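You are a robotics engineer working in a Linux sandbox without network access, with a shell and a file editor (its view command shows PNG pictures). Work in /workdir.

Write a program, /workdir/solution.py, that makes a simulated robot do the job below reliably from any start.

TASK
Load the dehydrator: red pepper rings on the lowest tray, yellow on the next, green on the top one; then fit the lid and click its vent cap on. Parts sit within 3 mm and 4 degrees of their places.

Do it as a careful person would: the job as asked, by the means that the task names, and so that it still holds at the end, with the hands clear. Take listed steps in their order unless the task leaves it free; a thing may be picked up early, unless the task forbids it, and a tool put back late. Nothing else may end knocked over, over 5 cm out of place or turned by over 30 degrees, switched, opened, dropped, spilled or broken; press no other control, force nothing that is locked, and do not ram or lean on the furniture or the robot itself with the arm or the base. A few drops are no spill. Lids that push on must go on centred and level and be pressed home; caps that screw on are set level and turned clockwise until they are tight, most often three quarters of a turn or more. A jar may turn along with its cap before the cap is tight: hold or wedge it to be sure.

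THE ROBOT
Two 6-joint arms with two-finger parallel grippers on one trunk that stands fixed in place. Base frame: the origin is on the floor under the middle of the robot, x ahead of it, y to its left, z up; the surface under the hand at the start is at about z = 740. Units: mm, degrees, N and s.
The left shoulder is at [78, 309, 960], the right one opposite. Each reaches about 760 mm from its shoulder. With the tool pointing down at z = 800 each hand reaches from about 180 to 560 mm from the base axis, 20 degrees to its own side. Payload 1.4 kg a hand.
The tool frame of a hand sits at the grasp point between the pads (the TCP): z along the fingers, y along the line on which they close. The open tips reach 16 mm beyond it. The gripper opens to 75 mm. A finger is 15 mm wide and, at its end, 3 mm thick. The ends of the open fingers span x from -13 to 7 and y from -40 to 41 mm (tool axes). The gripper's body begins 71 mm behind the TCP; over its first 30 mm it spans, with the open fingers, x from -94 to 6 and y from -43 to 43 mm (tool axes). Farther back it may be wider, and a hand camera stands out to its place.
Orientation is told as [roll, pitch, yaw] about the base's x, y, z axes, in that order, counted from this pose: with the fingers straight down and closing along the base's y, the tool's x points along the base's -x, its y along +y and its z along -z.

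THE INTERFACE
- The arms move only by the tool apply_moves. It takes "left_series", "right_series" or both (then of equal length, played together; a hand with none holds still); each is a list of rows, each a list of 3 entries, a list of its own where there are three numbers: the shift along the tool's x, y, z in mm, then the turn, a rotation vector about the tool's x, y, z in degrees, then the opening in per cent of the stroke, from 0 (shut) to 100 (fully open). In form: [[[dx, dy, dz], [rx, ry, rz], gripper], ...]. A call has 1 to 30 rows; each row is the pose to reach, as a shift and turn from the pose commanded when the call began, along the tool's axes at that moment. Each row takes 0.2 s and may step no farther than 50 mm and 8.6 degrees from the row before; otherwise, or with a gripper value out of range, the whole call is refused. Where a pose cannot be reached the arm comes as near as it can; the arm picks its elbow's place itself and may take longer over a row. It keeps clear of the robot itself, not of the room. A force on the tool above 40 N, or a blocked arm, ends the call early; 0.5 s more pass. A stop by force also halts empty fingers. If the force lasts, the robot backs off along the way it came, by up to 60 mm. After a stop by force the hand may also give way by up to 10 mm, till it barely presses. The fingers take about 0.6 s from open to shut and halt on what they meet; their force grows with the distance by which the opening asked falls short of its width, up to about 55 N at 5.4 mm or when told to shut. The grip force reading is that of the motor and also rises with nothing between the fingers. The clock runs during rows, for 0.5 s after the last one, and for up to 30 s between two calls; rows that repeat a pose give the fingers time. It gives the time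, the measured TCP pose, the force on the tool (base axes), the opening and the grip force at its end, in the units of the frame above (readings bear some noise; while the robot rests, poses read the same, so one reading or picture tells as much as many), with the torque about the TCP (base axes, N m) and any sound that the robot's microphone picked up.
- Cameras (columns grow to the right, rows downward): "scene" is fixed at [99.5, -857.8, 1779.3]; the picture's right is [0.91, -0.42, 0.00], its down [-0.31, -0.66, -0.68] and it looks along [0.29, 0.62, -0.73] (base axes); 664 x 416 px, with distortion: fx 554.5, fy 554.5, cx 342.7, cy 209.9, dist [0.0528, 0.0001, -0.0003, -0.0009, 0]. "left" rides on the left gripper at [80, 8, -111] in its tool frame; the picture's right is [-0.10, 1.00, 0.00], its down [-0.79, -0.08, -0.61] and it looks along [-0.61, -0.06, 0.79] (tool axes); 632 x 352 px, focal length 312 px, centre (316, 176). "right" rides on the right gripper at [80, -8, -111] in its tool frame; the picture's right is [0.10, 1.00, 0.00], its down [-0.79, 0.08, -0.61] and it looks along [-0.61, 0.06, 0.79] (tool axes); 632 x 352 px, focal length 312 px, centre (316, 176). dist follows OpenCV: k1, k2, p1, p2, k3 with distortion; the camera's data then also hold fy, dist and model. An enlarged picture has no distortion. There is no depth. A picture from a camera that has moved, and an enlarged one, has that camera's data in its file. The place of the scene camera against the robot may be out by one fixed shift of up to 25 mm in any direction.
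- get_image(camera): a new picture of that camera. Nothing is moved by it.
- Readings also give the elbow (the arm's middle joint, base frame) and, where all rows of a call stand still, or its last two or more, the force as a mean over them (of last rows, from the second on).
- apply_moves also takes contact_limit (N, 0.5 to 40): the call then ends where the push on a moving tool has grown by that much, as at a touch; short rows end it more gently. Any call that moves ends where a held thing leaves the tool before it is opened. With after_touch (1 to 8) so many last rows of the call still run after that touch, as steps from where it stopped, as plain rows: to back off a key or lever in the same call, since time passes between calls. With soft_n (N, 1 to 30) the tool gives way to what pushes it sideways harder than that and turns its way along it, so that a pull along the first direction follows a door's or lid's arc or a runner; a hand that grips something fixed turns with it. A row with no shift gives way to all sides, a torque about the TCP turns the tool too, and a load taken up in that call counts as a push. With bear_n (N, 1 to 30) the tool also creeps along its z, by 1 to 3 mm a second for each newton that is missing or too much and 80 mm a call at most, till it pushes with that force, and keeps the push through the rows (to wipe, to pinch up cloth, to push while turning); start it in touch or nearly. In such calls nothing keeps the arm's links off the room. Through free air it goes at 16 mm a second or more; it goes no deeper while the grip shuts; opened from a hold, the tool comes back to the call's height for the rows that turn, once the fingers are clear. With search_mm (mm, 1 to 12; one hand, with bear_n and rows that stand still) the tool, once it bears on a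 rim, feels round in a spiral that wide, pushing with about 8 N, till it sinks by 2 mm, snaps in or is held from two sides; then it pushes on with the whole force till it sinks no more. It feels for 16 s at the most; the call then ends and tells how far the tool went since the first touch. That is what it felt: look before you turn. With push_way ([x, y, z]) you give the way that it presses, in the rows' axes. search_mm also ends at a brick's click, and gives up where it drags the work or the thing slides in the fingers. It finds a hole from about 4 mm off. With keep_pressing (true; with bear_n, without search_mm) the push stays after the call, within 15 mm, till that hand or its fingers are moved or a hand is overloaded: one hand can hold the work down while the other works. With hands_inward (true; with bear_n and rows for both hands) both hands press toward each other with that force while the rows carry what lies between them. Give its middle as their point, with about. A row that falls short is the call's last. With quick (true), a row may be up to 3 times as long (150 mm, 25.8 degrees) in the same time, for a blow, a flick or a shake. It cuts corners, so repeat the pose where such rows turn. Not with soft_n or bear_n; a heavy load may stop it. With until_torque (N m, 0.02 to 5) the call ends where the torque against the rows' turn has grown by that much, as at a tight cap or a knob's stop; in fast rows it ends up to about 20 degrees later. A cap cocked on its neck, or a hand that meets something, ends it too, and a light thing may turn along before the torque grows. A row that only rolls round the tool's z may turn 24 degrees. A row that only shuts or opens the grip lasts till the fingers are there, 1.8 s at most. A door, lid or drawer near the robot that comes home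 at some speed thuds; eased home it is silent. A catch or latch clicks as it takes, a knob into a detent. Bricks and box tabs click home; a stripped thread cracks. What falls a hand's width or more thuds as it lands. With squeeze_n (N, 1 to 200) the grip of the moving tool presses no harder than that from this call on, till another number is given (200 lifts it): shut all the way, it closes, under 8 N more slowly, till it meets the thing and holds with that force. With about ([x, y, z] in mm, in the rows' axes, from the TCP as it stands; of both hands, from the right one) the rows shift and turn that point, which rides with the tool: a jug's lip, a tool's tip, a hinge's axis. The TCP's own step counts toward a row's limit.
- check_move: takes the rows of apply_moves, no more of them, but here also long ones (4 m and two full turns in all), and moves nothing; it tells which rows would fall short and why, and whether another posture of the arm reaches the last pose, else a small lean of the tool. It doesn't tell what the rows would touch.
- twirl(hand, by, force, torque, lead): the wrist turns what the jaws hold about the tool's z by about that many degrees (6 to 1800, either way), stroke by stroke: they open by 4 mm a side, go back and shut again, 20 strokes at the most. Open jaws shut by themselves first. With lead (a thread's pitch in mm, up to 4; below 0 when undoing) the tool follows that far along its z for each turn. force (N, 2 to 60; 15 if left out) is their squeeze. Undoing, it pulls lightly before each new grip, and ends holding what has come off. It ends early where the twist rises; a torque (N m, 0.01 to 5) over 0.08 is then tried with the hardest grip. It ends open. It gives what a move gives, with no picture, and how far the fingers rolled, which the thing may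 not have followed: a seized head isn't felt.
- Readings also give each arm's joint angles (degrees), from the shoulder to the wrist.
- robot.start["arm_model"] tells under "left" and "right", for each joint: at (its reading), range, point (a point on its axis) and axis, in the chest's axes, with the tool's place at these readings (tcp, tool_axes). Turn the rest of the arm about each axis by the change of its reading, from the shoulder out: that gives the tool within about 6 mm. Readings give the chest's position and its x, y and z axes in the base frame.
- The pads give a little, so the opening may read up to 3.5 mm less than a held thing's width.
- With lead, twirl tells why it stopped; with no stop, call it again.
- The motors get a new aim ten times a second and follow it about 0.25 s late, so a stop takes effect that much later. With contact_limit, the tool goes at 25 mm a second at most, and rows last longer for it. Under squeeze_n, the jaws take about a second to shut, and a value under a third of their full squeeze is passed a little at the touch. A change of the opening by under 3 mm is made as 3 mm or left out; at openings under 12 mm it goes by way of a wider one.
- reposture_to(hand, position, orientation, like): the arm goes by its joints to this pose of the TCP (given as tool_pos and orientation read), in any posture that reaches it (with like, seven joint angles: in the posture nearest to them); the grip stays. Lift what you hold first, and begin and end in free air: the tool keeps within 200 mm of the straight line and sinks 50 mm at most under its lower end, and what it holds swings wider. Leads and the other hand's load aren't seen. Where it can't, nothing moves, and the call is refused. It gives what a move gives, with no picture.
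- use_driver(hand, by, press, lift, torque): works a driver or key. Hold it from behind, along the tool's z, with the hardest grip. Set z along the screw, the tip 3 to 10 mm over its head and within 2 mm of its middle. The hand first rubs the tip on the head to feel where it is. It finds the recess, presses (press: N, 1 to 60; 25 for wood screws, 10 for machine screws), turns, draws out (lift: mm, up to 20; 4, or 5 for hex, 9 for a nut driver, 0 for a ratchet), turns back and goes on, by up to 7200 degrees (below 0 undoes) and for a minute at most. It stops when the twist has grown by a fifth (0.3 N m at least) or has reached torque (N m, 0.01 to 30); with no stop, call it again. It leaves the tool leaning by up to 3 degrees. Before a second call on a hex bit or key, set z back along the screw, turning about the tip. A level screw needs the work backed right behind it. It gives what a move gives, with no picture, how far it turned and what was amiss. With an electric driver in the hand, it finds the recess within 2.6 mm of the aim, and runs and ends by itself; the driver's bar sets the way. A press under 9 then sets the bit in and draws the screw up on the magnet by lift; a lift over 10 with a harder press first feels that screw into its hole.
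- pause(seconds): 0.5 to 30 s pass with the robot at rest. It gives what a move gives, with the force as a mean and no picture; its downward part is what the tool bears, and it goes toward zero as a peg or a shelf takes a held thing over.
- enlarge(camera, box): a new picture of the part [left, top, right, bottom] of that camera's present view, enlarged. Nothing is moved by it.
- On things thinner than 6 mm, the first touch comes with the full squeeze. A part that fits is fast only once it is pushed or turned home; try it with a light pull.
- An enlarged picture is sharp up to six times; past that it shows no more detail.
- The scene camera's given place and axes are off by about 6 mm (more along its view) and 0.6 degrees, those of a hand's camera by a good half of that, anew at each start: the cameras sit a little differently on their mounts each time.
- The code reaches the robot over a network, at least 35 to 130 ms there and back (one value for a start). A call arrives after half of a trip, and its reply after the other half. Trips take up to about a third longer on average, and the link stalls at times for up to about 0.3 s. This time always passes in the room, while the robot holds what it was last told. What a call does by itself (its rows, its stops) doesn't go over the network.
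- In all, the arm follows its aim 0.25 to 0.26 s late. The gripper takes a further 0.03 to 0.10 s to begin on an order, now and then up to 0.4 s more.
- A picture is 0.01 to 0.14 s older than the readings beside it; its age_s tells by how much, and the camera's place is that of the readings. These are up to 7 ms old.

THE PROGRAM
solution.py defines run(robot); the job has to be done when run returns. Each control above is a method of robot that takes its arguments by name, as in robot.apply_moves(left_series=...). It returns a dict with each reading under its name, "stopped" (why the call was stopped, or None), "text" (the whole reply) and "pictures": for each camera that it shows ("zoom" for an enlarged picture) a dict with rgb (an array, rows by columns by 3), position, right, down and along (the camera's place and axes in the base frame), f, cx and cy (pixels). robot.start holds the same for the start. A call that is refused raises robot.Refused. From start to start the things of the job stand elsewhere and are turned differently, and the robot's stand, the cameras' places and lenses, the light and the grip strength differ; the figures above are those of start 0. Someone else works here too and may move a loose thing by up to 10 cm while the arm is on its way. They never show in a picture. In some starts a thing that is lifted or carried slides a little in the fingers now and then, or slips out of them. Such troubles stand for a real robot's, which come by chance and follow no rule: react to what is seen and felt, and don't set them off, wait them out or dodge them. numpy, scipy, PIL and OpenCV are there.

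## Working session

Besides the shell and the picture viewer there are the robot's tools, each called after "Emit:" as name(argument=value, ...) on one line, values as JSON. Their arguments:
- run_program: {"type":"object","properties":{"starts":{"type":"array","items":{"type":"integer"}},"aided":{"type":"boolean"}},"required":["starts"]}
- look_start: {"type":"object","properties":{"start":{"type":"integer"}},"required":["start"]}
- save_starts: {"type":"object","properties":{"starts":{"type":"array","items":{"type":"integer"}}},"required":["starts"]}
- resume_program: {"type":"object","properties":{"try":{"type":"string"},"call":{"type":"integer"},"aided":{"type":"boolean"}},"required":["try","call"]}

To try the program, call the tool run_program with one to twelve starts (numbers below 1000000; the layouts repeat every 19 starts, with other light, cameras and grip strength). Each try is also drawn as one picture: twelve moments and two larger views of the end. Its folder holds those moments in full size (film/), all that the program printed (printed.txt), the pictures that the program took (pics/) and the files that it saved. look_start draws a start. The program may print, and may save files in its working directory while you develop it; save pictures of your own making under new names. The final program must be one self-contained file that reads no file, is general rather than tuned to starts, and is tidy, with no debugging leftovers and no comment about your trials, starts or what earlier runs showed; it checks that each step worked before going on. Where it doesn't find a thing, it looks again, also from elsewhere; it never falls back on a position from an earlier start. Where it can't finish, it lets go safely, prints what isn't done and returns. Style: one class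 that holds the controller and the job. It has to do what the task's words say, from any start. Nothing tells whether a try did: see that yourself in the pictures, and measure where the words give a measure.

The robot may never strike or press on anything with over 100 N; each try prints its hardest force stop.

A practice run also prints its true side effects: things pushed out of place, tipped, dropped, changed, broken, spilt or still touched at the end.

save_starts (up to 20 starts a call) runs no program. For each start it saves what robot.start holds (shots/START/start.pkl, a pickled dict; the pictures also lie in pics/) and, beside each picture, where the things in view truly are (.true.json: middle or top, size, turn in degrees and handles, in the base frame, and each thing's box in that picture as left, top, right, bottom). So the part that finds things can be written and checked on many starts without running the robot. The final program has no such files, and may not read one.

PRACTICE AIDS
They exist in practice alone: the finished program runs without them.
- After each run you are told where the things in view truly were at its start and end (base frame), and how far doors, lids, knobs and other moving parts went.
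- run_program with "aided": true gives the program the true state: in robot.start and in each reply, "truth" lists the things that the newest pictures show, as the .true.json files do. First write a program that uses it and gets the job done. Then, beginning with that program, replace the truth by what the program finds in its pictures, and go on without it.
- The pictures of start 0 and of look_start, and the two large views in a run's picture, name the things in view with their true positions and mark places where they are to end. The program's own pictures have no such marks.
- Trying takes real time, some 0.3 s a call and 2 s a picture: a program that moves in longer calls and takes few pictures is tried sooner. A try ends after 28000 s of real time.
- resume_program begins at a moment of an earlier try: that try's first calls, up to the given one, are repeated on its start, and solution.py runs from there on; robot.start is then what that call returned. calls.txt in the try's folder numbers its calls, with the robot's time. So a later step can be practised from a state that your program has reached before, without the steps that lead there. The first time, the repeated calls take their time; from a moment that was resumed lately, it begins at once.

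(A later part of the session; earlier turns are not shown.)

```bash
cd /workdir && cat src/c_see2.py src/d_move.py src/e_0plan.py
```

```text
    # ---------------------------------------------------------------- finding things

    def locate(self, view, thing, reach, spread=(30, 10 * DEG), turns=(0.0,)):
        """Fits the thing within reach (mm) of where it is thought to be, trying the given turns about its axis."""
        step = max(1.0, 0.9 * np.linalg.norm(thing.pos - view.pos) / view.arm.camera.f)
        line = np.arange(-(reach // step), reach // step + 1) * step
        grid = np.array([cell for cell in itertools.product(line, line, turns) if np.hypot(*cell[:2]) <= reach + step / 2])
        guess = self.best_pose(view, thing, grid * (1, 1, 0), np.outer(grid[:, 2], thing.rot[:, 2]))
        return self.fit(view, guess, (2.5, 1.5, 1.2, 1), thing, spread)

    def spots(self, view, image, centre, half, inside, outside, least):
        """Places where the image is higher between the radii inside than in nearly all parts of the band outside."""
        step = inside[1] / 12
        plan, seen, cells = self.plan_view(view, image, centre, half + outside[1], step)
        line = np.arange(-int(outside[1] / step), int(outside[1] / step) + 1) * step
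        ray = line[None] + 1j * line[:, None]

        def means(band):
            for sector in range(6):
                kernel = (abs(ray) >= band[0]) & (abs(ray) <= band[1]) & (np.angle(ray) // (60 * DEG) % 6 == sector)
                total, share = (cv2.filter2D(part.astype('f4'), -1, kernel / kernel.sum()) for part in (plan * seen, seen))
                yield np.where(share > 0.3, total / np.maximum(share, 0.3), np.nan)

        within, around = np.sort(list(means(inside)), axis=0), -np.sort(-np.array(list(means(outside))), axis=0)
        score = np.nan_to_num(within[:5].mean(0) - around[1:5].mean(0)) * (self.gap(cells, centre) < half)
        return [cells[row, column] for row, column, value in self.peaks(score, 14, 1.5 * inside[1] / step) if value > least]

    def circle_votes(self, view, kind, centre, half, least):
        """Places at the height of centre where the picture has the edges of this kind of thing."""
        step, outline = 1.5, self.outlines[kind][self.outlines[kind][:, 6:].any(1)]
        levels, score = np.unique(outline[:, 2]), 0
        for z in levels:
            points = outline[outline[:, 2] == z]
            image = np.log(view.grey + 15) if points[:, 6].any() else view.tones[..., 1] / 100
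            plan, seen, cells = self.plan_view(view, image, centre + z * UP, half + 100, step)
            edge = np.array([cv2.Sobel(plan, -1, *order) for order in ((1, 0), (0, 1))]) * cv2.erode(seen.astype('u1'), np.ones((3, 3)))
            edge /= np.hypot(*edge) + 0.5
            for axis in (0, 1):
                kernel = np.zeros((141, 141), 'f4')
                np.add.at(kernel, tuple(70 + np.round(points[:, 1::-1] / step).astype(int).T), points[:, 3 + axis] * points[:, 6:].sum(1))
                score += cv2.filter2D(edge[axis], -1, kernel / len(points) / len(levels), borderType=cv2.BORDER_CONSTANT)
        score *= self.gap(cells, centre) < half
        return [np.r_[cells[row, column, :2], centre[2]] for row, column, value in self.peaks(score, 4, 100 / step) if value > least]

    @staticmethod
    def tints(rgb):
        """How much colours look like a pepper, like something grey and like the cutting board (0 to 1)."""
        red, green, blue = np.moveaxis(np.log(rgb + 6), -1, 0)
        pepper = np.max([(red - green - 0.55) / 0.4, (green - blue - 0.65) / 0.5, (green - np.maximum(red, blue)) / 0.12], 0)
        grey = np.exp(-(np.maximum(red - blue, 0) / 0.3) ** 2)
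        return Record(pepper=np.clip(pepper, 0, 1), grey=grey, board=np.clip((2 * green - red - blue) / 0.12, 0, 1))

    def ring_colour(self, view, ring):
        """The colour of a fitted ring, by its top or its wall; None if too little of it fits and looks like pepper."""
        top, foot = self.outlines[ring.kind].reshape(2, 144, -1)
        best, share = None, 1 - ring.match
        for points in ((top[:72, :3] + top[72:, :3]) / 2, self.in_sight(view, ring, foot)[:, :3] + 7 * UP):
            pixels = self.project(view, ring.pos + points @ ring.rot.T)
            colours = self.sample(view.rgb, pixels)[self.sample(view.free, pixels) > 0.99]
            pepper = self.tints(colours).pepper > 0.4
            if len(colours) >= 15 and pepper.mean() > share:
                best, share = np.maximum(colours + 1 - colours[:, 2:] / 2, 1)[pepper], pepper.mean()
        return None if best is None else COLOURS[np.searchsorted((0.45, 1.0), np.median(best[:, 1] / best[:, 0]))]

    def find_ring(self, view, middle):
        """The ring whose wall is seen about that point; it may lean on the board's edge or on something else."""
        found, turns = [], np.arange(-45, 45, 10) * DEG
        spread = (8, 8 * DEG) if np.linalg.norm(middle - view.pos) < 300 else (2, 2 * DEG)
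        leans = self.matrix(self.turn(2, np.arange(6) * 60 * DEG)[:, 0] * 17 * DEG)
        for rot, reach in [(np.eye(3), 7), (np.eye(3), 18), *zip(leans, [8] * 6)]:
            found.append(self.locate(view, Record(kind='red', pos=middle + 8 * rot[:, 2], rot=rot), reach, spread, turns))
            if found[-1].match > 0.75:
                break
        return max(found, key=lambda ring: ring.match - 0.2 * self.lean(ring.rot))

    def is_print(self, view, middle):
        """Whether the line of sight to a point meets the card, which has drawings of the parts."""
        return self.card_distance(np.linspace(view.pos, middle, 20)).min() < 8

    def turn_to_spokes(self, view, tray):
        """Gives a tray the turn of its 36 spokes."""
        angle = np.arange(360) * DEG
        points = np.vstack([np.c_[radius * np.cos(angle), radius * np.sin(angle), np.full(360, -GRID_DEPTH), angle] for radius in (53, 64, 74)])
        points = self.in_sight(view, tray, points)
        pixels = self.project(view, tray.pos + points[:, :3] @ tray.rot.T)
        seen = self.sample(view.free, pixels) > 0.99
        if seen.sum() > 60:
            light = np.log(self.sample(view.grey, pixels)[seen] + 10)
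            tray.rot = tray.rot @ self.turn(2, np.angle((light - light.mean()) @ np.exp(36j * points[seen, 3])) / 36)

    def front_of_base(self, views):
        """The heading of the dark label on the base's wall."""
        angle, total, count = np.arange(720) * DEG / 2, 0, 1e-6
        ring = RADIUS['base'] * np.c_[np.cos(angle), np.sin(angle), 0 * angle]
        for view, middle in views:
            label, wall = (self.project(view, middle + ring + np.array(depths)[:, None, None] * UP) for depths in LABEL_DEPTHS)
            eye = view.pos - middle - ring
            facing = np.maximum((eye * ring).sum(1) / np.linalg.norm(eye, axis=1) / RADIUS['base'] - 0.25, 0)
            weight = facing * (self.sample(view.free, np.vstack([label, wall])).min(0) > 0.99)
            dark = 1 - self.sample(view.grey, label).mean(0) / (self.sample(view.grey, wall).mean(0) + 1)
            total, count = total + weight * (np.clip(dark / 0.4, 0, 1) - 0.5), count + weight
        box = abs(self.wrap(angle[:, None] - angle)) < LABEL_HALF_ANGLE
        return angle[(box @ (total / (count + 0.02))).argmax()]

    def on_floor(self, view, point, height):
        """The point moved along the line of sight to that height over the table or board, unless it is on the stack."""
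        if point[2] - height > BOARD_Z + 20:
            return point
        return point + (point - view.pos) * (self.floor(point) + height - point[2]) / (point[2] - view.pos[2])

    def discover(self, view, centre, half, kinds):
        """All things of these kinds that the picture shows within half of centre, a point of the floor."""
        found, tints = [], self.tints(view.rgb)
        if set(kinds) & set(COLOURS):
            for middle in self.spots(view, tints.pepper, centre + 9 * UP, half, (18, 28), (37, 44), 0.2):
                if not self.is_print(view, middle):
                    ring = self.find_ring(view, self.on_floor(view, middle, 8))
                    ring.kind = self.ring_colour(view, ring)
                    found.append(ring)
        if 'cap' in kinds:
            for middle in self.spots(view, tints.grey, centre + 12 * UP, half, (0, 18), (32, 40), 0.3):
                cap = Record(kind='cap', pos=self.on_floor(view, middle, 13) + 5 * UP, rot=np.eye(3))
                found.append(self.locate(view, cap, 8, (3, 2 * DEG), np.arange(0, 45, 5) * DEG))
        for kind in {'tray', 'lid'} & set(kinds):
            for top in self.circle_votes(view, kind, centre + HEIGHT[kind] * UP, half, LEAST_VOTES[kind]):
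                part = self.locate(view, Record(kind=kind, pos=self.on_floor(view, top, HEIGHT[kind]), rot=np.eye(3)), 12, (8, 3 * DEG))
                tray = part if kind == 'tray' else self.locate(view, Record(kind='tray', pos=part.pos + HUB_DEPTH * UP, rot=np.eye(3)), 5, (8, 3 * DEG))
                found.append(tray if tray.match > 0.5 else part)
        return [thing for thing in found if thing.kind in kinds and thing.match > LEAST_MATCH[thing.kind] and thing.shown > 0.5
                and not self.is_print(view, thing.pos)]

    # ---------------------------------------------------------------- moving the soft arms

    def read(self, reply):
        for arm in self.arms:
            if arm.name + '_tool_pos' in reply:
                rot = Rotation.from_euler('xyz', reply[arm.name + '_orientation'], degrees=True).as_matrix() @ DOWN
                arm.q = self.inverse(arm, reply[arm.name + '_tool_pos'] + arm.shift, rot)
                arm.opening = reply[arm.name + '_opening']
        self.snapped |= 'heard: snap' in reply.get('text', '')

    @staticmethod
    def stretch(q):
        """How far the arm reaches out, as a share of its usual reach."""
        return (SHOULDER_OUT + UPPER_ARM * np.sin(q[1]) + FOREARM * np.sin(q[1] + q[2])) / 400

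    def bias(self, errors, q):
        """By how much the joints truly stand off their readings."""
        return errors[:6] + (0, errors[12] * (self.stretch(q) - 1), 0, errors[13] * np.sin(q[1:4].sum()), errors[14] * np.sin(q[4]), 0)

    def angles(self, arm):
        return arm.q + self.bias(arm.errors, arm.q) - BACKLASH * arm.slack

    def pose(self, arm):
        return self.forward(arm, self.angles(arm))

    @staticmethod
    def reachable(arm, q):
        """Whether true joint angles leave the commands room to lead them."""
        reading, room = q - arm.errors[:6], np.array([2, 3, 7, 3, 2, 3]) * DEG
        return ((reading > JOINT_LOW + room) & (reading < JOINT_HIGH - room)).all(-1)

    def relax(self, arm):
        """Makes the present place the commanded one, which is unknown after a call that ended early."""
        pos, rot = self.forward(arm, arm.q)
        arm.command = arm.q
        orientation = Rotation.from_matrix(rot @ DOWN).as_euler('xyz', degrees=True)
        self.read(self.robot.reposture_to(hand=arm.name, position=(pos - arm.shift).tolist(), orientation=orientation.tolist()))

    def send(self, arm, commands, **options):
        """Plays commanded joint angles as rows; tells whether all of them ran."""
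        commands = np.clip(commands, JOINT_LOW, JOINT_HIGH)
        while len(commands):
            (pos, rot), (to_pos, to_rot) = self.forward(arm, arm.command), self.forward(arm, commands[:30])
            turns = self.vector(rot.T @ to_rot) / DEG
            count = np.cumprod(np.linalg.norm(turns, axis=1) < 90).sum()
            rows = [[shift.tolist(), turn.tolist(), 100 * arm.grip / STROKE]
                    for shift, turn in zip((to_pos - pos) @ rot, turns[:count])]
            reply = self.robot.apply_moves(**{arm.name + '_series': rows}, **options)
            self.read(reply)
            arm.command, commands = commands[count - 1], commands[count:]
            if reply['stopped'] or 'as far as the arm can' in reply['text']:
                self.relax(arm)
                return False
        return True

    def rows_between(self, arm, start, end, pace=1.0):
        pos, rot = self.forward(arm, np.linspace(start, end, 9))
        longest = np.linalg.norm(np.diff(pos, axis=0), axis=1).max()
        widest = np.linalg.norm(self.vector(np.swapaxes(rot[:-1], 1, 2) @ rot[1:]), axis=1).max()
        count = int(np.ceil(8 * max(longest / 45, widest / (7 * DEG), 1e-3) / pace))
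        return list(np.linspace(start, end, count + 1)[1:])

    def load(self, q):
        """Factors on the friction bands: the shoulder's grows as the arm reaches out."""
        return np.array([1, self.stretch(q), 1, 1, 1, 1])

    def follow(self, arm, path, pace=1.0, learning=0.4):
        """Moves through true joint angles and tells whether the arm got through.

        Each command leads its joint by what friction holds it back. The last bit is crept, so that the
        joints' play ends on a known side, and then the commands return to the middle of the friction band."""
        reading, command, slack, commands = arm.q, arm.command, arm.slack, []
        for goal in path:
            goal = goal - self.bias(arm.errors, goal - arm.errors[:6])
            change = goal - (reading - BACKLASH * slack)
            way = np.sign(change) * (abs(change) > 0.04 * DEG)
            trail = np.select([way > 0, way < 0], arm.band, arm.band.mean(0))
            start, start_slack, slack = reading, slack, np.where(way != 0, way, slack)
            reading = np.where(way != 0, goal + BACKLASH * way, reading)
            taut, end = start - 0.8 * trail * self.load(start), reading - trail * self.load(reading)
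            short = end - np.clip(end - taut, -CREEP, CREEP)
            commands += self.rows_between(arm, command, taut) + self.rows_between(arm, taut, short, pace)
            command = short
        parked = reading - arm.band.mean(0) * self.load(reading)
        done = self.send(arm, commands + [*np.linspace(short, end, 4), end, end] + self.rows_between(arm, end, parked))
        arm.slack = np.clip(start_slack + (arm.q - start) / BACKLASH, -1, 1)
        if done and reading[2] > 22 * DEG:
            change = learning * np.clip(arm.q - reading, -0.7 * DEG, 0.7 * DEG) / self.load(reading) * [way > 0, way < 0]
            arm.band = np.clip(arm.band + change, FRICTION_BAND - 0.8 * DEG, FRICTION_BAND + 0.8 * DEG)
        return done

    def settle(self, arm, pos, rot, weights, about=0 * UP, tries=5):
        """Corrects the tool's pose, by those joints that promise most, till its miss is under 1.

        The miss is the shift of the tool's point `about` and the turn, times the six weights.
        Returns the number of moves that this took."""
        for moves_made in range(tries):
            q = self.angles(arm)
            at, axes = self.forward(arm, q + np.vstack([np.zeros(6), 1e-4 * np.eye(6)]))
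            misses = np.c_[pos - at + (rot - axes) @ about, self.vector(rot @ np.swapaxes(axes, 1, 2))] * weights
            miss, moves = misses[0], (misses[0] - misses[1:]).T / 1e-4
            least, best = miss @ miss, None
            if least < 1:
                return moves_made
            for chosen in itertools.product((0, 1), repeat=6):
                part = moves * chosen
                step = np.linalg.solve(part.T @ part + 100 * np.eye(6), part.T @ miss)
                expected = ((miss - part @ step) ** 2).sum() + ((part * JERK) ** 2).sum()
                if expected < least and abs(step).max() > 0.04 * DEG:
                    least, best = expected, step
            if best is None or not self.follow(arm, [q + best], pace=0.3, learning=0.7):
                return moves_made
        return tries

    def move_to(self, arm, pos, rot, **options):
        return self.follow(arm, [self.inverse(arm, pos, rot, LEAST_BEND - 5 * DEG)], pace=0.35, **options)

    def rise(self, arm, height=HOVER):
        pos, rot = self.pose(arm)
        return self.move_to(arm, pos + height * UP, rot)

    def set_grip(self, arm, opening, **options):
        arm.grip = float(np.clip(opening, 0, STROKE))
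        self.send(arm, [arm.command] * 3, **options)

    # ---------------------------------------------------------------- keeping clear

    @staticmethod
    def hand_balls(arm, opening):
        """Balls (x, y, z, radius) in the tool's frame that cover the hand, with room for its errors."""
        balls = [(88, arm.axis[1] / 38, -124, 21), (60, 0, -120, 21), (30, 0, -110, 22), (-44, 0, -130, 40), (-60, 0, -175, 48)]
        balls += itertools.product(np.linspace(-98, 0, 6), np.linspace(-40, 40, 5), [-78], [17])
        for z in (16, 11, 5, -2, -10, -20, -32, -44, -56):
            back, thick = (np.interp(-z, (-16, 10, 35, 68), sizes) for sizes in ((-6, -22, -48, -94), (3, 6, 15, 25)))
            widths = np.outer((-1, 1), (opening / 2, opening / 2 + thick)).ravel()
            balls += itertools.product(np.linspace(back, 6, 2 + int((6 - back) / 12)), widths, [z], [(16 - z) / 14])
        return np.array(balls, float)

    @staticmethod
    def held_balls(held):
        angle = np.linspace(0, 2 * np.pi, 36, endpoint=False)
        edge = np.c_[np.cos(angle), np.sin(angle), 0 * angle] * RADIUS[held.kind] - HEIGHT[held.kind] * UP
        return np.c_[held.pos + edge @ held.rot.T, 0 * angle]

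    def clearance(self, pos, rot, balls, skip=()):
        """For each tool pose, the least distance of the balls from the table, the robot's body and the things."""
        points = pos[:, None] + balls[:, :3] @ np.swapaxes(rot, 1, 2)
        least = np.minimum(points[..., 2] - TABLE_Z, np.maximum(points[..., 0] - PLATFORM_X, points[..., 2] - PLATFORM_Z) - 10)
        least = np.minimum(least, self.gap(abs(points), self.left.axis) - SHOULDER_RADIUS)
        low, high = points.min((0, 1)) - 80, points.max((0, 1)) + 80
        for thing in self.things:
            if any(thing is other for other in skip) or self.gap(np.clip(thing.pos, low, high), thing.pos) > RADIUS[thing.kind]:
                continue
            local = (points - thing.pos) @ thing.rot
            radius = np.hypot(local[..., 0], local[..., 1])
            for inner, outer, top in SOLIDS.get(thing.kind, [(0, RADIUS[thing.kind], 0)]):
                aside, above = np.maximum(inner - radius, radius - outer), local[..., 2] - top
                least = np.minimum(least, np.where((aside > 0) & (above > 0), np.hypot(aside, above), np.maximum(aside, above)))
        if self.board is not None:
            edges = self.board - np.roll(self.board, 1, axis=0)
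            outward = edges[:, ::-1] * (1, -1) / np.linalg.norm(edges, axis=1, keepdims=True)
            aside = (points[..., :2] @ outward.T - (self.board * outward).sum(1)).max(-1)
            least = np.minimum(least, np.where(balls[:, 3] > 10, np.maximum(aside, points[..., 2] - BOARD_Z), np.inf))
        if self.stack:
            least = np.minimum(least, self.card_distance(points))
        return (least - balls[:, 3]).min(1)

    def card_distance(self, points):
        """The instruction card leans back behind the base."""
        before = 0.92 * (self.card_foot - points[..., 0]) + 0.39 * (points[..., 2] - TABLE_Z)
        return np.maximum(before, abs(points[..., 1] - self.base.pos[1]) - CARD_HALF_WIDTH)

    def raised(self, arm, q, height):
        """The pose lifted to at least that height, and drawn in if the reach requires it."""
        pos, rot = self.forward(arm, q)
        return self.inverse(arm, np.r_[pos[:2], max(pos[2], height)], rot, LEAST_BEND)

    def travel(self, arm, goal):
        """Goes to true joint angles over everything on the way, no higher than it must."""
        start, balls = self.angles(arm), self.hand_balls(arm, max(arm.grip, arm.opening))
        if arm.held:
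            balls = np.vstack([balls, self.held_balls(arm.held)])
        pos, rot = self.forward(arm, np.array([start, goal]))
        wanted, best = min(22, self.clearance(pos, rot, balls).min() - 4), None
        for height in np.arange(pos[:, 2].min(), 1060, 15):
            lifted = [self.raised(arm, q, height) for q in (start, goal)]
            room = self.clearance(*self.forward(arm, np.linspace(*lifted, 40)), balls)
            score = min(room.min() - wanted, 0) + min(room[8:-8].min() - 22, 0) / 4
            if best is None or score > best[0] + 1:
                best = score, lifted
            if score == 0:
                break
        path = [q for q, end in zip(best[1], (start, goal)) if abs(q - end).max() > 0.3 * DEG]
        return self.follow(arm, path + [goal], pace=0.7 if arm.held else 1.0)

    def viewpoint(self, arm, target, distance, turn=0, tilt=0, side=0):
        """Safe joint angles for a picture of the target, as near as may be to the view asked for (in degrees)."""
        more, farther = np.array(list(itertools.product(np.arange(-32, 52, 4), (0, -40, 40, -80, 80, 140, 200)))).T
        rot = self.tool_axes(self.heading(target - arm.axis) + turn * DEG, (tilt + more) * DEG) @ self.turn(0, side * DEG)
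        sight = arm.camera.axes @ (0, -0.233, 0.972)
        pos = target - np.einsum('nij,nj->ni', rot, arm.camera.mount + np.outer(distance + farther, sight))
        q = self.inverse(arm, pos, rot)
        good = self.reachable(arm, q) & (pos[:, 2] > 860) & (pos[:, 0] > 185)
        good &= self.clearance(pos, rot, self.hand_balls(arm, STROKE)) > 35
        return q[np.argmin(np.where(good, abs(more) + abs(farther) / 8, np.inf))] if good.any() else None

    def park(self, arm):
        side = np.sign(arm.axis[1])
        self.travel(arm, self.inverse(arm, arm.axis + (260, 150 * side, 960), self.tool_axes(0.5 * side, 0.0)))

    def use(self, arm):
        """Gets the other arm out of the way if it isn't."""
        other = self.right if arm is self.left else self.left
        if abs(self.pose(other)[0][1]) < 400:
            self.park(other)

    def look_at(self, arm, target, distance, *angles):
        q = self.viewpoint(arm, target, distance, *angles)
        if q is None:
            return None
        self.use(arm)
        self.travel(arm, q)
        return self.look(arm)
```

```bash
cd /workdir && cat src/e_cal.py src/e_cal2.py src/f_track.py src/g_grip.py
```

```text
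    # ---------------------------------------------------------------- calibration

    def find_fingertips(self, views):
        """Pixels of the open fingers' front corners, from pictures with different backgrounds."""
        view, tips = views[0], []
        brightest = np.sort([v.grey for v in views], axis=0)[-2:].mean(0)
        for side, part in zip((-1, 1), self.gripper_parts(STROKE, 0.0)[1::3]):
            tip = self.project(view, view.tcp + view.tool @ (FINGERTIP * (1, side, 1)))
            shape = np.ones((4 * 37, 4 * 41), 'f4')
            corners = self.project(view, view.tcp + part @ view.tool.T) - tip + (20.5, 12.5)
            cv2.fillConvexPoly(shape, cv2.convexHull(np.round(4 * corners - 0.5).astype('i4')), 0)
            left, top = np.round(tip - (60, 52)).astype(int)
            region = brightest[top:top + 117, left:left + 121]
            region = np.minimum(region, np.percentile(region, 3) + 60)
            score = cv2.matchTemplate(cv2.resize(region, None, fx=4, fy=4), shape, cv2.TM_CCOEFF_NORMED)
            row, column, best = next(self.peaks(score, 1, 1))
            if best < 0.8:
                return None
            tips.append((left + 20 + column / 4, top + 12 + row / 4))
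        return np.array(tips)

    def adjust(self, arm):
        """Fits the arm's errors to its sights of the base and of its fingertips; returns the worst miss.

        The right arm is also shifted so that it sees the base where the left one does."""
        def misses(errors):
            views = [self.place_camera(view, errors) for view in arm.sights]
            places = np.array([view.pos + view.rot @ view.target for view in views])
            middle = np.r_[places[:, :2].mean(0), TABLE_Z + HEIGHT['base']]
            leans = np.array([view.rot[:2] @ view.normal for view in views])
            tips = views[0].tcp + (FINGERTIP * [(1, -1, 1), (1, 1, 1)]) @ views[0].tool.T
            tips = np.zeros(4) if arm.tips is None else (self.project(views[0], tips) - arm.tips).ravel()
            shift = arm.shift + (self.base.pos - middle) * (arm is self.right)
            return np.r_[(places - middle).ravel(), leans.ravel() / (0.2 * DEG), tips / 0.4, errors / ERROR_SPREAD, shift / 5]

        result = least_squares(misses, arm.errors, x_scale=ERROR_SPREAD)
        shift = 5 * result.fun[-3:] * (1, 1, 0)
        arm.errors, arm.axis, arm.shift = result.x, arm.axis - arm.shift + shift, shift
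        for view in arm.sights:
            self.place_camera(view)
        return abs(result.fun[:3 * len(arm.sights)]).max()

    def search_base(self):
        for patch in sorted(PATCHES[:9], key=lambda patch: self.gap(patch, self.left.axis + (420, 0, 0))):
            view = self.look_at(self.left, patch + 50 * UP, 380)
            base = view and self.find_base(view, patch + 50 * UP, 220)
            if base:
                return base
        raise Trouble('the base was not found')

    def calibrate(self, arm):
        """Looks at the base from many sides to learn where the hand and its camera truly are."""
        views, target = [], self.base.pos
        for aim in CALIBRATION_VIEWS[arm.name]:
            view = self.look_at(arm, target, *aim)
            base = view and self.find_base(view, target, 150)
            if base:
                view.target, view.normal = (base.pos - view.pos) @ view.rot, base.rot[:, 2] @ view.rot
                views.append(view)
        if len(views) < 5:
            return False
        rim = self.outlines['base'][:120, :3] * 0.985
        colour = np.vstack([self.sample(view.rgb, self.project(view, view.pos + view.rot @ view.target + rim)) for view in views])
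        colour = colour[(colour.max(1) < 245) & (colour.min(1) > 60)].mean(0)
        arm.white = (arm.white * colour.mean() / colour).astype('f4')
        arm.sights, arm.tips = views, self.find_fingertips(views)
        worst = self.adjust(arm)
        if arm is self.left:
            self.base.pos, self.base.rot = np.mean([view.pos + view.rot @ view.target for view in views], 0), np.eye(3)
        return worst < 6

    # ---------------------------------------------------------------- keeping track of things

    def inside_board(self, point):
        """How far inside the cutting board's outline the point is (below 0: outside)."""
        return -1e3 if self.board is None else cv2.pointPolygonTest(self.board, (float(point[0]), float(point[1])), True)

    def inside_table(self, point):
        return min(*(point[:2] - self.table[0]), *(self.table[1] - point[:2]))

    def floor(self, point):
        return BOARD_Z if self.inside_board(point) > 0 else TABLE_Z

    def floor_map(self, views, images, centre, half):
        """A plan of what the images show on a level, each place taken from the nearest views."""
        total = count = 0
        for view, image in zip(views, images):
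            plan, seen, cells = self.plan_view(self.hiding(view, self.stack), image, centre, half, 4)
            weight = seen * (400 / np.linalg.norm(cells - view.pos, axis=2)) ** 6
            total, count = total + weight * plan, count + weight
        return total / (count + 1e-6), cells

    def map_table(self, views):
        """Finds the board, which is the largest patch of light wood, the table's edges and the card's foot."""
        tints = [self.tints(view.rgb) for view in views]
        light, cells = self.floor_map(views, [tint.board * (1 - tint.pepper) for tint in tints], np.array([450, 0, BOARD_Z]), 450)
        _, patches, sizes, _ = cv2.connectedComponentsWithStats(cv2.morphologyEx((light > 0.5).astype('u1'), cv2.MORPH_OPEN, np.ones((5, 5))))
        if len(sizes) > 1 and sizes[1:, 4].max() > 1000:
            self.board = cv2.boxPoints(cv2.minAreaRect(cells[patches == 1 + sizes[1:, 4].argmax(), :2].astype('f4')))
        grey, cells = self.floor_map(views, [tint.grey - 0.45 for tint in tints], np.r_[self.base.pos[:2], TABLE_Z], 700)
        xs, ys, wood = cells[0, :, 0], cells[:, 0, 1], grey < 0
        self.table = np.array([line[share > 0.35 * share.max()][[0, -1]] for line, share in ((xs, wood.mean(0)), (ys, wood.mean(1)))]).T
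        covered = ((grey > 0)[abs(ys - self.base.pos[1]) < 112].mean(0) > 0.6) & (xs > self.base.pos[0] + RADIUS['base'] + 10)
        self.card_foot = xs[covered.argmax()] - 5

    def hiding(self, view, things):
        """A copy of the view in which what these things cover counts as not in sight."""
        free, circle = view.free.copy(), self.turn(2, np.arange(0, 360, 12) * DEG)[:, :, 0]
        for thing in things:
            edges = np.vstack([(RADIUS[thing.kind] + 1) * circle - depth * UP for depth in (0, HEIGHT[thing.kind])])
            corners = np.clip(self.project(view, thing.pos + edges @ thing.rot.T), -9999, 9999)
            cv2.fillConvexPoly(free, cv2.convexHull(corners.astype('i4')), 0)
        return Record(**{**vars(view), 'free': free})

    def loose(self, *kinds):
        return [thing for thing in self.things if thing.kind in kinds and not thing.placed]

    def forget(self, thing):
        self.things = [other for other in self.things if other is not thing]

    def note(self, view, centre, half, kinds=LOOSE, nearest_wins=False):
        """Brings the list of loose things up to date with a picture; returns those that it shows."""
        shown = []
        for found in self.discover(self.hiding(view, self.stack), np.r_[centre[:2], (TABLE_Z + BOARD_Z) / 2], half, kinds):
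            found.placed, found.range = False, np.linalg.norm(found.pos - view.pos) ** 2 / (view.pos - found.pos)[2] / found.shown
            alike = COLOURS if found.kind in COLOURS else ('tray', 'lid') if found.kind != 'cap' else ('cap',)
            known = min(self.loose(*alike), key=lambda thing: self.gap(thing.pos, found.pos), default=None)
            if known is None or self.gap(known.pos, found.pos) > 1.4 * RADIUS[found.kind]:
                known = found
                self.things.append(found)
            elif found.kind == 'lid' != known.kind or nearest_wins and found.range > known.range:
                continue
            vars(known).update(vars(found))
            shown.append(known)
        return shown

    def nearer_arm(self, point):
        return self.left if point[1] > 100 else self.right

    def survey(self):
        """Looks over the whole table for the board and the loose things."""
        views = [self.look_at(self.nearer_arm(patch), patch, 360) for patch in PATCHES[::-1]]
        self.map_table([view for view in views if view])
        for view, patch in zip(views, PATCHES[::-1]):
            if view:
                self.note(view, patch, 250, nearest_wins=True)
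        for kind in LOOSE:
            self.search(kind, COUNT[kind])

    def search(self, kind, count):
        """Looks from ever new sides, first at the stack and near it, till so many loose things of the kind are known."""
        for turn in (35, -35) if len(self.stack) > 1 else ():
            if len(self.loose(kind)) < count:
                self.note_top(self.overview(300, turn), COLOURS if kind in COLOURS else [kind])
        for turn, patch in itertools.product((30, -30, 5), sorted(PATCHES, key=lambda patch: self.gap(patch, self.base.pos))):
            view = len(self.loose(kind)) < count and self.look_at(self.nearer_arm(patch), patch, 330, turn)
            if view:
                self.note(view, patch, 250)
        return len(self.loose(kind)) >= count

    def inspect(self, arm, thing):
        """Looks closely at a loose thing and its neighbours; forgets it if it is seen to be no longer there."""
        missed = False
        for turn, distance in ((0, 150), (25, 260)):
            view = self.look_at(arm, thing.pos, distance + 2 * RADIUS[thing.kind], turn)
            if view and any(thing is other for other in self.note(view, thing.pos, 140)):
                return True
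            missed |= bool(view)
        if missed:
            self.forget(thing)
        return not missed

    # ---------------------------------------------------------------- choosing grips

    def grips(self, kind):
        """Tool poses in a thing's own frame, by heading and tilt."""
        heading, tilt = np.meshgrid(np.arange(0, 2 * np.pi - 0.01, GRIPS[kind].step), TILTS, indexing='ij')
        back = -9 * np.sin(tilt)
        height = -GRIPS[kind].depth + 16 * np.cos(tilt) + 6 * abs(np.sin(tilt))
        return np.stack([back * np.cos(heading), back * np.sin(heading), height], -1), self.tool_axes(heading, tilt)

    def pose_costs(self, arm, pos, rot, opening, skip, least_room=1.5):
        """How awkward tool poses are, for the arm and among the things; infinite where they are impossible."""
        q = self.inverse(arm, pos, rot)
        cost = (0.015 * abs(q[..., 5]) + 0.03 * abs(q[..., 4]) + 0.1 * np.maximum(40 * DEG - q[..., 2], 0)) / DEG
        cost += (np.arccos(np.clip(-rot[..., 2, 2], -1, 1)) / (25 * DEG)) ** 2
        good = self.reachable(arm, q) & (q[..., 2] > LEAST_BEND) & self.reachable(arm, self.inverse(arm, pos + 15 * UP, rot))
        if good.any():
            room = self.clearance(pos[good] + 4 * UP, rot[good], self.hand_balls(arm, opening), skip)
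            cost[good] += np.where(room > least_room, 0.6 * np.maximum(7 - room, 0), np.inf)
        return np.where(good, cost, np.inf)

    def grip_costs(self, arm, thing, at=None):
        """The cost of each grip for taking the thing, or for setting it down at a pose."""
        (pos, rot), pose = self.grips(thing.kind), at or thing
        opening = WIDTH[thing.kind] + 10 if at else GRIPS[thing.kind].opening
        skip = [thing] if at or RADIUS[thing.kind] < 50 else []
        cost = self.pose_costs(arm, pose.pos + pos @ pose.rot.T, pose.rot @ rot, opening, skip)
        if thing.kind in COLOURS:
            cost += np.resize([0, 1.2, 1.6, 1.2, 1.6, 1.2], len(cost))[:, None]
        return cost

    def best_grip(self, arm, thing, target=None):
        """The cheapest grip that also lets the hand set the thing down at the target, as (cost, pos, rot)."""
        cost = self.grip_costs(arm, thing)
        if target:
            alike = round(SYMMETRY[thing.kind] / GRIPS[thing.kind].step)
            placing = self.grip_costs(arm, thing, target) + np.where(abs(TILTS) > GRIPS[thing.kind].most_tilt + DEG, np.inf, 0)
            cost += np.resize(placing.reshape(-1, alike, len(TILTS)).min(0), cost.shape)
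        best = np.unravel_index(cost.argmin(), cost.shape)
        pos, rot = self.grips(thing.kind)
        return Record(cost=cost[best], pos=pos[best], rot=rot[best])

    def handiest(self, arm, target):
        """The target, turned as the held thing's shape allows and the arm likes best; None if it is out of reach."""
        turned = target.rot @ self.turn(2, np.arange(0, 2 * np.pi - 0.01, SYMMETRY[target.kind]))
        rot = turned @ arm.held.rot.T
        cost = self.pose_costs(arm, target.pos - rot @ arm.held.pos, rot, arm.opening + 4, [], -2.0)
        return Record(kind=target.kind, pos=target.pos, rot=turned[cost.argmin()]) if cost.min() < np.inf else None

    def free_spots(self, kind, near, ignore=None):
        """Flat and clear places on the table that the left arm reaches well, the best first."""
        radius, spots = RADIUS[kind], []
        others = [other for other in self.things if other is not ignore]
        for spot in np.array(list(itertools.product(range(260, 540, 15), range(-210, 720, 15))), float):
            room = min(self.gap(spot, other.pos) - RADIUS[other.kind] - radius - 50 * (other is self.base) for other in others)
            inside, reach = self.inside_board(spot), self.gap(spot, self.left.axis)
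            flat = not -radius - 28 < inside < 22 + radius / 5 and self.inside_table(spot) > 40 + radius / 3
            if room > 12 and flat and 300 < reach < 560 and spot[0] > PLATFORM_X + 45 + radius:
                cost = abs(reach - 430) / 60 + self.gap(spot, near) / 200 + max(40 - room, 0) / 10 + max(330 - spot[0], 0) / 30
                spots.append((cost, np.r_[spot, self.floor(spot) + HEIGHT[kind]]))
        return [Record(kind=kind, pos=spot, rot=self.turn(2, self.heading(spot - self.left.axis)))
                for _, spot in sorted(spots, key=lambda spot: spot[0])]

    def cost_there(self, arm, thing, there):
        """The cost of taking the thing if it lay at another pose."""
        things, self.things = self.things, [there if other is thing else other for other in self.things]
        cost, self.things = self.best_grip(arm, there).cost, things
        return cost

    def plan_relay(self, arm, thing):
        """A grip, and a spot on the table from which the left arm takes the thing with ease."""
        taking, (pos, rot), tried, plans = self.grip_costs(arm, thing), self.grips(thing.kind), [], []
        for there in self.free_spots(thing.kind, thing.pos, thing) if taking.min() < np.inf else ():
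            if self.gap(there.pos, arm.axis) > 620 or any(self.gap(there.pos, other) < 40 for other in tried):
                continue
            tried.append(there.pos)
            cost = taking + self.grip_costs(arm, thing, there).min(0)
            best = np.unravel_index(cost.argmin(), cost.shape)
            total = cost[best] + self.cost_there(self.left, thing, there)
            if total < np.inf:
                plans.append(Record(arm=arm, cost=total, pos=pos[best], rot=rot[best], target=there))
            if len(tried) > 25 or len(plans) > 3:
                break
        return min(plans, key=lambda plan: plan.cost, default=None)

    def can_slide(self, thing, shift):
        """Whether the thing can slide so far without meeting another, the board's edge or the card."""
        way = thing.pos + np.linspace(0.2, 1, 9)[:, None] * shift
        room = min(self.gap(way, other.pos).min() - RADIUS[other.kind] for other in self.things if other is not thing)
        if self.floor(thing.pos) == TABLE_Z:
            room = min(room, *(-self.inside_board(point) for point in way))
        before_card = way[-1, 0] < max(thing.pos[0], self.card_foot - RADIUS[thing.kind] - 10)
        return room > RADIUS[thing.kind] + 8 and before_card and self.inside_table(way[-1]) > 50

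    def plan_drag(self, arm, thing):
        """A stroke of the shut fingers' tips that draws the thing to where a hand can take it."""
        (out, depth), strokes = DRAGS[thing.kind], []
        for way in self.turn(2, np.arange(60, 301, 15) * DEG)[:, :, 0]:
            for length in itertools.takewhile(lambda length: self.can_slide(thing, length * way), (50, 80, 120, 160)):
                there = Record(kind=thing.kind, pos=thing.pos + length * way, rot=thing.rot)
                strokes.append((min(self.cost_there(other, thing, there) for other in self.arms) + length / 40, length, way))
        turn, tilt, roll = np.array(list(itertools.product((-30, -15, 0, 15, 30), range(0, 56, 10), (0, -45, 45, -90, 90)))).T * DEG
        rot = self.tool_axes(self.heading(thing.pos - arm.axis) + turn, tilt) @ self.turn(2, roll)
        tip = FINGERTIP[2] * rot[..., 2] - np.outer(FINGERTIP[0] * np.sin(tilt) - depth, UP)
        best = Record(cost=np.inf)
        for after, length, way in sorted(strokes, key=lambda stroke: stroke[0]):
            cost = np.full(len(rot), after)
            for share in (0, 0.5, 1):
                hopeful = cost < best.cost
                at = thing.pos + (out + share * length) * way - tip[hopeful]
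                cost[hopeful] += self.pose_costs(arm, at, rot[hopeful], 0.0, [thing] if share or not out else []) / 2
            if cost.min() < best.cost:
                best = Record(arm=arm, cost=cost.min(), start=out * way - tip[cost.argmin()], rot=rot[cost.argmin()], shift=length * way)
        return best if best.cost < np.inf else None
```

```bash
cd /workdir && cat src/h_stack.py src/i_hand.py
```

```text
    # ---------------------------------------------------------------- the dehydrator

    def refit(self, view, thing, reach=6, spread=(4, 4 * DEG), turns=(0.0,)):
        """Corrects the pose of a thing from the picture; tells whether it is there."""
        found = self.locate(view, thing, reach, spread, turns)
        if found.match < 0.85 * LEAST_MATCH[thing.kind] or found.shown < 0.15:
            return False
        if thing.kind in COLOURS and self.ring_colour(view, found) is None:
            return False
        thing.pos, thing.rot, thing.match = found.pos, found.rot, found.match
        if thing.kind == 'tray':
            self.turn_to_spokes(view, thing)
        return True

    def is_on_top(self, thing):
        top = self.stack[-1]
        return self.gap(thing.pos, top.pos) < 100 and thing.pos[2] - top.pos[2] > (15 if RADIUS[thing.kind] > 50 else -22) and thing is not top

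    def note_top(self, view, kinds):
        """Adds those things to the list that the picture shows on top of the stack."""
        for found in self.discover(view, self.stack[-1].pos - FOOT_DEPTH[kinds[0]] * UP, 90, kinds) if view else ():
            known = [thing for thing in self.things if thing.kind in kinds and self.is_on_top(thing)]
            if self.is_on_top(found) and all(self.gap(found.pos, thing.pos) > 20 for thing in known):
                self.things.append(Record(**vars(found), placed=False, range=0.0))

    def shift_stack(self, shift):
        for thing in [thing for thing in self.things if thing.placed or self.is_on_top(thing)]:
            thing.pos = thing.pos + shift

    def refit_stack(self, view):
        """Moves the idea of the dehydrator to where this picture shows its top; returns that shift.

        The lid's edge alone, with its tube hidden by the cap, tells neither its height nor its lean."""
        top = Record(**vars(self.stack[-1]))
        covers = [thing for thing in self.things if self.is_on_top(thing)] + ([self.carried(view.arm)] if view.arm.held else [])
        spread = (0.1, 0.03 * DEG) if top.kind == 'lid' and covers else (4, 4 * DEG)
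        if not self.refit(self.hiding(view, covers), top, 6, spread):
            return None
        shift = top.pos - self.stack[-1].pos
        self.shift_stack(shift)
        return shift

    def turn_base(self):
        """Finds the base's turn by its label: first with both hands, then with the left one facing it."""
        def sight(arm, front, aside):
            label = self.base.pos + self.turn(2, front) @ (RADIUS['base'] - 25, 0, -20)
            turn = np.clip(self.wrap(front + np.pi - self.heading(label - arm.axis)) / DEG, -60, 60)
            view, top = self.look_at(arm, label, 260, turn + aside, 30), Record(**vars(self.stack[-1]))
            if view:
                self.refit(view, top)
            return view and (view, self.base.pos + top.pos - self.stack[-1].pos)

        sights = [sight(arm, self.heading(arm.axis - self.base.pos), 0) for arm in self.arms[::-1]]
        front = self.front_of_base(filter(None, sights))
        sights = [sight(self.left, front, aside) for aside in (-15, 15)]
        closer = self.front_of_base(filter(None, sights))
        self.base.rot = self.turn(2, closer if abs(self.wrap(closer - front)) < 6 * DEG else front)

    def overview(self, distance=250, turn=0):
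        return self.look_at(self.left, self.stack[-1].pos - (12, 0, 10), distance, turn, -4)

    def find_stack(self):
        """Looks at the dehydrator from above, and follows it if it was moved; returns the picture."""
        for distance, turn in ((250, 0), (360, 0), (360, 30)):
            top, view = self.stack[-1], self.overview(distance, turn)
            if view and self.refit_stack(view) is not None:
                return view
            for middle in self.circle_votes(view, top.kind, top.pos, 130, 0.2) if view else ():
                moved = Record(kind=top.kind, pos=middle, rot=top.rot)
                if self.refit(view, moved) and abs(moved.pos[2] - top.pos[2]) < 8:
                    self.shift_stack(moved.pos - top.pos)
                    self.turn_base()
                    self.gauge = None
                    return self.find_stack()
        raise Trouble('the dehydrator was not found again')

    def place_on_top(self, kind):
        return Record(kind=kind, pos=self.stack[-1].pos + RISE[kind] * UP, rot=self.base.rot)

    def check_part(self, kind):
        """Looks whether a tray, the lid or the cap has come to lie on the stack, and adds it if it sits in its place."""
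        if sum(thing.kind == kind for thing in self.things) < COUNT[kind]:
            self.note_top(self.overview(320), [kind])
        place, part = self.place_on_top(kind), next(filter(self.is_on_top, self.loose(kind)), None)
        if part is None:
            self.find_stack()
            return False
        view = self.overview(290)
        if not (view and self.refit(self.look(self.left, part.pos, 40) if kind == 'cap' else view, part)):
            self.forget(part)
        elif self.is_seated(part, place) and (self.snapped or kind != 'cap'):
            self.shift_stack((part.pos - place.pos) * (1, 1, 0))
            part.pos, part.rot, part.placed = self.place_on_top(kind).pos, self.level(part.rot), True
            self.stack.append(part)
        return part.placed

    def is_seated(self, part, place):
        most_lean = 4 * DEG if part.kind == 'cap' else 1.2 * DEG
        return self.gap(part.pos, place.pos) < 8 and abs(part.pos[2] - place.pos[2]) < 2.6 and self.lean(part.rot) < most_lean

    def measure_drift(self):
        """Finds how far the play of the parts has let the top of the stack wander off the base's axis.

        All these pictures are taken from one pose, reached the same way, so the arm's errors cancel."""
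        arm, top = self.left, Record(**vars(self.stack[-1]))
        self.gauge = self.gauge or Record(q=self.viewpoint(arm, self.base.pos + (-12, 0, 100), 240, 0, -4), axis=None)
        self.use(arm)
        self.travel(arm, self.gauge.q + 2 * DEG)
        self.follow(arm, [self.gauge.q], pace=0.3)
        seen = self.refit(self.look(arm, top.pos, RADIUS[top.kind] + 12), top)
        if seen and (self.gauge.axis is None or self.gap(top.pos, self.gauge.axis) > PLAY * len(self.stack)):
            self.gauge.axis = top.pos
        self.drift = (top.pos - self.gauge.axis) * (1, 1, 0) if seen else np.zeros(3)

    def ring_places(self, colour):
        middle = self.stack[-1].pos - self.drift / 2 + (HEIGHT[colour] - GRID_DEPTH) * UP
        spokes = (self.base.rot @ self.turn(2, np.arange(45, 360, 90) * DEG))[:, :, 0]
        return [Record(kind=colour, pos=middle + RING_PLACE * spoke, rot=self.base.rot) for spoke in spokes]

    def offset(self, ring, place):
        """How far a ring is off its place, as a share of what the job allows."""
        turn = self.wrap(self.heading((place.rot.T @ ring.rot)[:, 0]), SYMMETRY[ring.kind])
        return max(self.gap(ring.pos, place.pos) / MOST_SHIFT, abs(turn) / MOST_TURN)

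    def in_place(self, ring, place):
        """Measures a ring and the top tray from close by, and tells whether the ring lies well enough."""
        view = self.look_at(self.left, ring.pos, 190, 0, -12)
        shift = view and self.refit_stack(view)
        if shift is None:
            return False
        place.pos = place.pos + shift
        ring.pos, ring.rot = np.r_[ring.pos[:2], place.pos[2]], self.level(ring.rot)
        seen = self.refit(self.look(self.left, ring.pos, 34), ring, 3, (0.02, 0.02 * DEG), np.arange(-6, 7, 3) * DEG)
        return seen and self.offset(ring, place) < (0.8 if ring.placed else 0.6)

    def check_rings(self, colour):
        """Looks which rings lie on the top tray, and returns the places that still lack theirs."""
        def on_tray():
            return [thing for thing in self.things if thing.kind in COLOURS and self.is_on_top(thing)]

        view, turns = self.find_stack(), np.arange(-8, 9, 4) * DEG
        unseen = [ring for ring in on_tray() if not (self.refit(view, ring, 4, (0.2, 0.5 * DEG), turns) and ring.match > 0.5)]
        for ring in unseen:
            self.forget(ring)
        self.note_top(view, COLOURS)
        self.things += [ring for ring in unseen if ring.placed and all(self.gap(ring.pos, other.pos) > 45 for other in on_tray())]
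        rings = on_tray()
        for ring in rings:
            place = min(self.ring_places(colour), key=lambda place: self.gap(place.pos, ring.pos))
            if not ring.placed or self.offset(ring, place) > 1.2 or len(rings) == COUNT[colour]:
                ring.placed = ring.kind == colour and self.offset(ring, place) < 2.5 and self.in_place(ring, place)
        return [place for place in self.ring_places(colour) if not any(ring.placed and self.gap(ring.pos, place.pos) < 9 for ring in rings)]

    # ---------------------------------------------------------------- taking and putting

    def has_hold(self, arm):
        return abs(arm.opening - WIDTH[arm.held.kind]) < 9

    def carried(self, arm):
        pos, rot = self.pose(arm)
        return Record(kind=arm.held.kind, pos=pos + rot @ arm.held.pos, rot=rot @ arm.held.rot)

    def hold(self, arm, thing):
        pos, rot = self.pose(arm)
        arm.held = Record(kind=thing.kind, pos=(thing.pos - pos) @ rot, rot=rot.T @ thing.rot)

    def refit_held(self, arm, view):
        """Measures how the thing sits in the fingers, in which it may have slid or swung; tells whether it is there."""
        if not self.has_hold(arm):
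            return False
        thing, small = self.carried(arm), RADIUS[arm.held.kind] < 50
        turns = np.arange(-15, 16, 5) * DEG if small else (0.0,)
        fits = [thing] if self.refit(view, thing, 6, (5, 6 * DEG), turns) else []
        if not fits or thing.match < 0.58:
            slides = np.array(list(itertools.product(np.arange(-10, 11, 1.5), [0], np.arange(-3, 12, 1.5), range(-36, 37, 6 if small else 2))))
            slid = self.best_pose(view, self.carried(arm), slides[:, :3] @ view.tool.T, np.outer(slides[:, 3] * DEG, view.tool[:, 1]))
            fits += [slid] if self.refit(view, slid, 3, (5, 6 * DEG), turns) else []
        if fits:
            self.hold(arm, max(fits, key=lambda fit: fit.match))
        return bool(fits)

    def take(self, arm, thing, grip):
        """Grips a thing and lifts it; tells whether the hand has it."""
        def above(height):
            return thing.pos + thing.rot @ grip.pos + height * UP, thing.rot @ grip.rot

        rule = GRIPS[thing.kind]
        self.use(arm)
        arm.grip = rule.opening
        self.travel(arm, self.inverse(arm, *above(HOVER), LEAST_BEND))
        for height in (15, 0):
            if not self.refit(self.look(arm), thing) or not self.move_to(arm, *above(height)):
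                self.rise(arm)
                return False
        self.settle(arm, *above(0), (0.4, 0.4, 0.7, 15, 15, 15), tries=4)
        self.set_grip(arm, 0, squeeze_n=rule.squeeze)
        self.hold(arm, thing)
        self.forget(thing)
        self.rise(arm)
        if self.refit_held(arm, self.look(arm)):
            return True
        self.set_aside(arm)
        return False

    def tool_for(self, arm, target, height):
        """The tool pose that holds the thing so high over the target."""
        rot = target.rot @ arm.held.rot.T
        return target.pos + height * UP - rot @ arm.held.pos, rot

    def let_go(self, arm):
        """Opens the fingers and draws them off upward; the thing is loose again."""
        thing, arm.held = self.carried(arm), None
        thing.placed, thing.range = False, 0.0
        self.set_grip(arm, arm.opening + 12)
        self.things.append(thing)
        self.rise(arm)
        return thing

    def carry_to(self, arm, target):
        """Brings the held thing over the target; tells whether it is still held."""
        self.travel(arm, self.inverse(arm, *self.tool_for(arm, target, HOVER), LEAST_BEND))
        return self.refit_held(arm, self.look(arm))

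    def set_down(self, arm, spot):
        """Sets the held thing on a spot of the table; tells whether it got there."""
        spot = self.handiest(arm, spot)
        if spot is None:
            return False
        self.carry_to(arm, spot)
        if self.has_hold(arm):
            self.move_to(arm, *self.tool_for(arm, spot, 8))
            self.move_to(arm, *self.tool_for(arm, spot, -2), learning=0)
        if self.has_hold(arm):
            self.let_go(arm)
        return arm.held is None

    def set_aside(self, arm):
        """Empties the hand: sets down what it holds on a free spot, or looks for what it has lost."""
        kind, here = arm.held.kind, self.pose(arm)[0]
        for spot in self.free_spots(kind, here):
            if not self.has_hold(arm) or self.set_down(arm, spot):
                break
        if arm.held and self.has_hold(arm):
            raise Trouble(f'there is no room to set down the {kind}')
        if arm.held:
            arm.held, here = None, np.r_[self.pose(arm)[0][:2], BOARD_Z]
            self.set_grip(arm, STROKE)
            view = self.look_at(arm, here, 360)
            if view:
                self.note(view, here, 250)

    def guide(self, arm, target, height):
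        """Brings a ring or the cap to that height over its place by pictures of both; tells whether it got there."""
        weights = (1.5, 1.5, 0.4, 40, 40, 30) if target.kind == 'cap' else (1, 1, 0.5, 8, 8, 55)
        for more in (9, 0, 0, 0, 0):
            shift = self.refit_stack(self.look(arm))
            if shift is None or not self.refit_held(arm, self.look(arm, self.carried(arm).pos, 34)):
                return False
            target.pos = target.pos + shift
            pose = self.tool_for(arm, target, height + more)
            if self.pose(arm)[0][2] > pose[0][2] + 5:
                self.move_to(arm, *pose)
            elif not self.settle(arm, *pose, weights, arm.held.pos, 3) and not more:
                break
        return self.has_hold(arm)

    def click_on(self, arm, target):
        """Slides the cap over the lid's tube and presses it down, harder each time, till it is heard to snap."""
        self.snapped = False
        for _ in range(4):
            if not self.guide(arm, target, ENGAGE['cap'] + 4):
                return False
            self.move_to(arm, *self.tool_for(arm, target, 5), learning=0)
            if not self.refit_held(arm, self.look(arm, self.carried(arm).pos, 34)):
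                return False
            if self.carried(arm).pos[2] - target.pos[2] < ENGAGE['cap'] - 3.5:
                self.move_to(arm, *self.tool_for(arm, target, 0), learning=0)
                for force in PRESS_FORCES:
                    if not self.snapped:
                        self.read(self.robot.apply_moves(**{arm.name + '_series': [[[0, 0, 0], [0, 0, 0], 0]] * 10},
                                                         bear_n=force, push_way=(-UP @ self.pose(arm)[1]).tolist()))
                self.relax(arm)
            if self.snapped:
                return True
            self.move_to(arm, *self.tool_for(arm, target, ENGAGE['cap'] + 12), learning=0)
        return False

    def seat(self, arm, target):
        """Lowers a tray or the lid till its foot drops into the rim, trying the likeliest places in turn.

        Where it stays on the rim, it leans toward the right place."""
        places = np.array([(x, y, 0) for x in np.arange(-8, 8.1, 0.5) for y in np.arange(-8, 8.1, 0.5)])
        odds = -0.5 * (places ** 2).sum(1) / 2.2 ** 2
        for _ in range(12):
            there = Record(pos=target.pos + places[odds.argmax()], rot=target.rot)
            pose = self.tool_for(arm, there, ENGAGE[target.kind] + 3.5)
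            self.move_to(arm, *pose)
            self.settle(arm, *pose, (1.5, 1.5, 0.4, 70, 70, 20), arm.held.pos)
            tried = self.carried(arm).pos - target.pos
            self.move_to(arm, *self.tool_for(arm, there, -2), learning=0)
            if not self.refit_held(arm, self.look(arm)):
                return False
            thing = self.carried(arm)
            if self.is_seated(thing, target):
                return True
            odds += np.tanh((places - tried)[:, :2] @ thing.rot[:2, 2] / (2 * DEG)) - 3 * np.exp(-(self.gap(places, tried) / 1.6) ** 2)
            self.rise(arm, 8)
        return False

    def nudge(self, arm, shift):
        """Shifts the top of the stack within its play: the fingers shut on it about the place where it should be."""
        top = self.stack[-1]
        pos, rot = self.grips(top.kind)
        askew = abs(np.cross((top.rot @ rot)[..., 1], shift / np.linalg.norm(shift))[..., 2])
        cost = self.grip_costs(arm, top) + 12 * askew
        best = np.unravel_index(cost.argmin(), cost.shape)
        if cost[best] == np.inf:
            return
        offset, rot, arm.grip = top.rot @ pos[best] + shift, top.rot @ rot[best], GRIPS[top.kind].opening
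        self.travel(arm, self.inverse(arm, top.pos + offset + HOVER * UP, rot, LEAST_BEND))
        for height in (15, 3, 3, 3, 3):
            if self.refit_stack(self.look(arm)) is None:
                break
            if self.pose(arm)[0][2] > top.pos[2] + offset[2] + height + 6:
                self.move_to(arm, top.pos + offset + height * UP, rot)
            elif not self.settle(arm, top.pos + offset + height * UP, rot, (1.8, 1.8, 0.3, 10, 10, 10), tries=3):
                self.set_grip(arm, 0, squeeze_n=RING_GRIP.squeeze)
                self.set_grip(arm, GRIPS[top.kind].opening)
                break
        self.rise(arm)

    def drag(self, thing, plan):
        """Draws a thing over the table with the tips of the shut fingers."""
        arm, press = plan.arm, 6 * (thing.kind == 'lid') * UP
        self.use(arm)
        arm.grip = 0.0
        self.travel(arm, self.inverse(arm, thing.pos + plan.start + HOVER * UP, plan.rot, LEAST_BEND))
        if not self.refit(self.look(arm), thing):
            return
        start = thing.pos + plan.start
        self.move_to(arm, start + 12 * UP, plan.rot)
        self.move_to(arm, start - press, plan.rot, learning=0)
        way = np.linspace(start, start + plan.shift * (1 + 12 / np.linalg.norm(plan.shift)), 6)[1:] - press
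        self.follow(arm, list(self.inverse(arm, way, plan.rot, LEAST_BEND - 5 * DEG)), pace=0.2, learning=0)
        thing.pos = thing.pos + plan.shift
        self.move_to(arm, way[-1] - 5 * plan.shift / np.linalg.norm(plan.shift) + HOVER * UP, plan.rot, learning=0)
```

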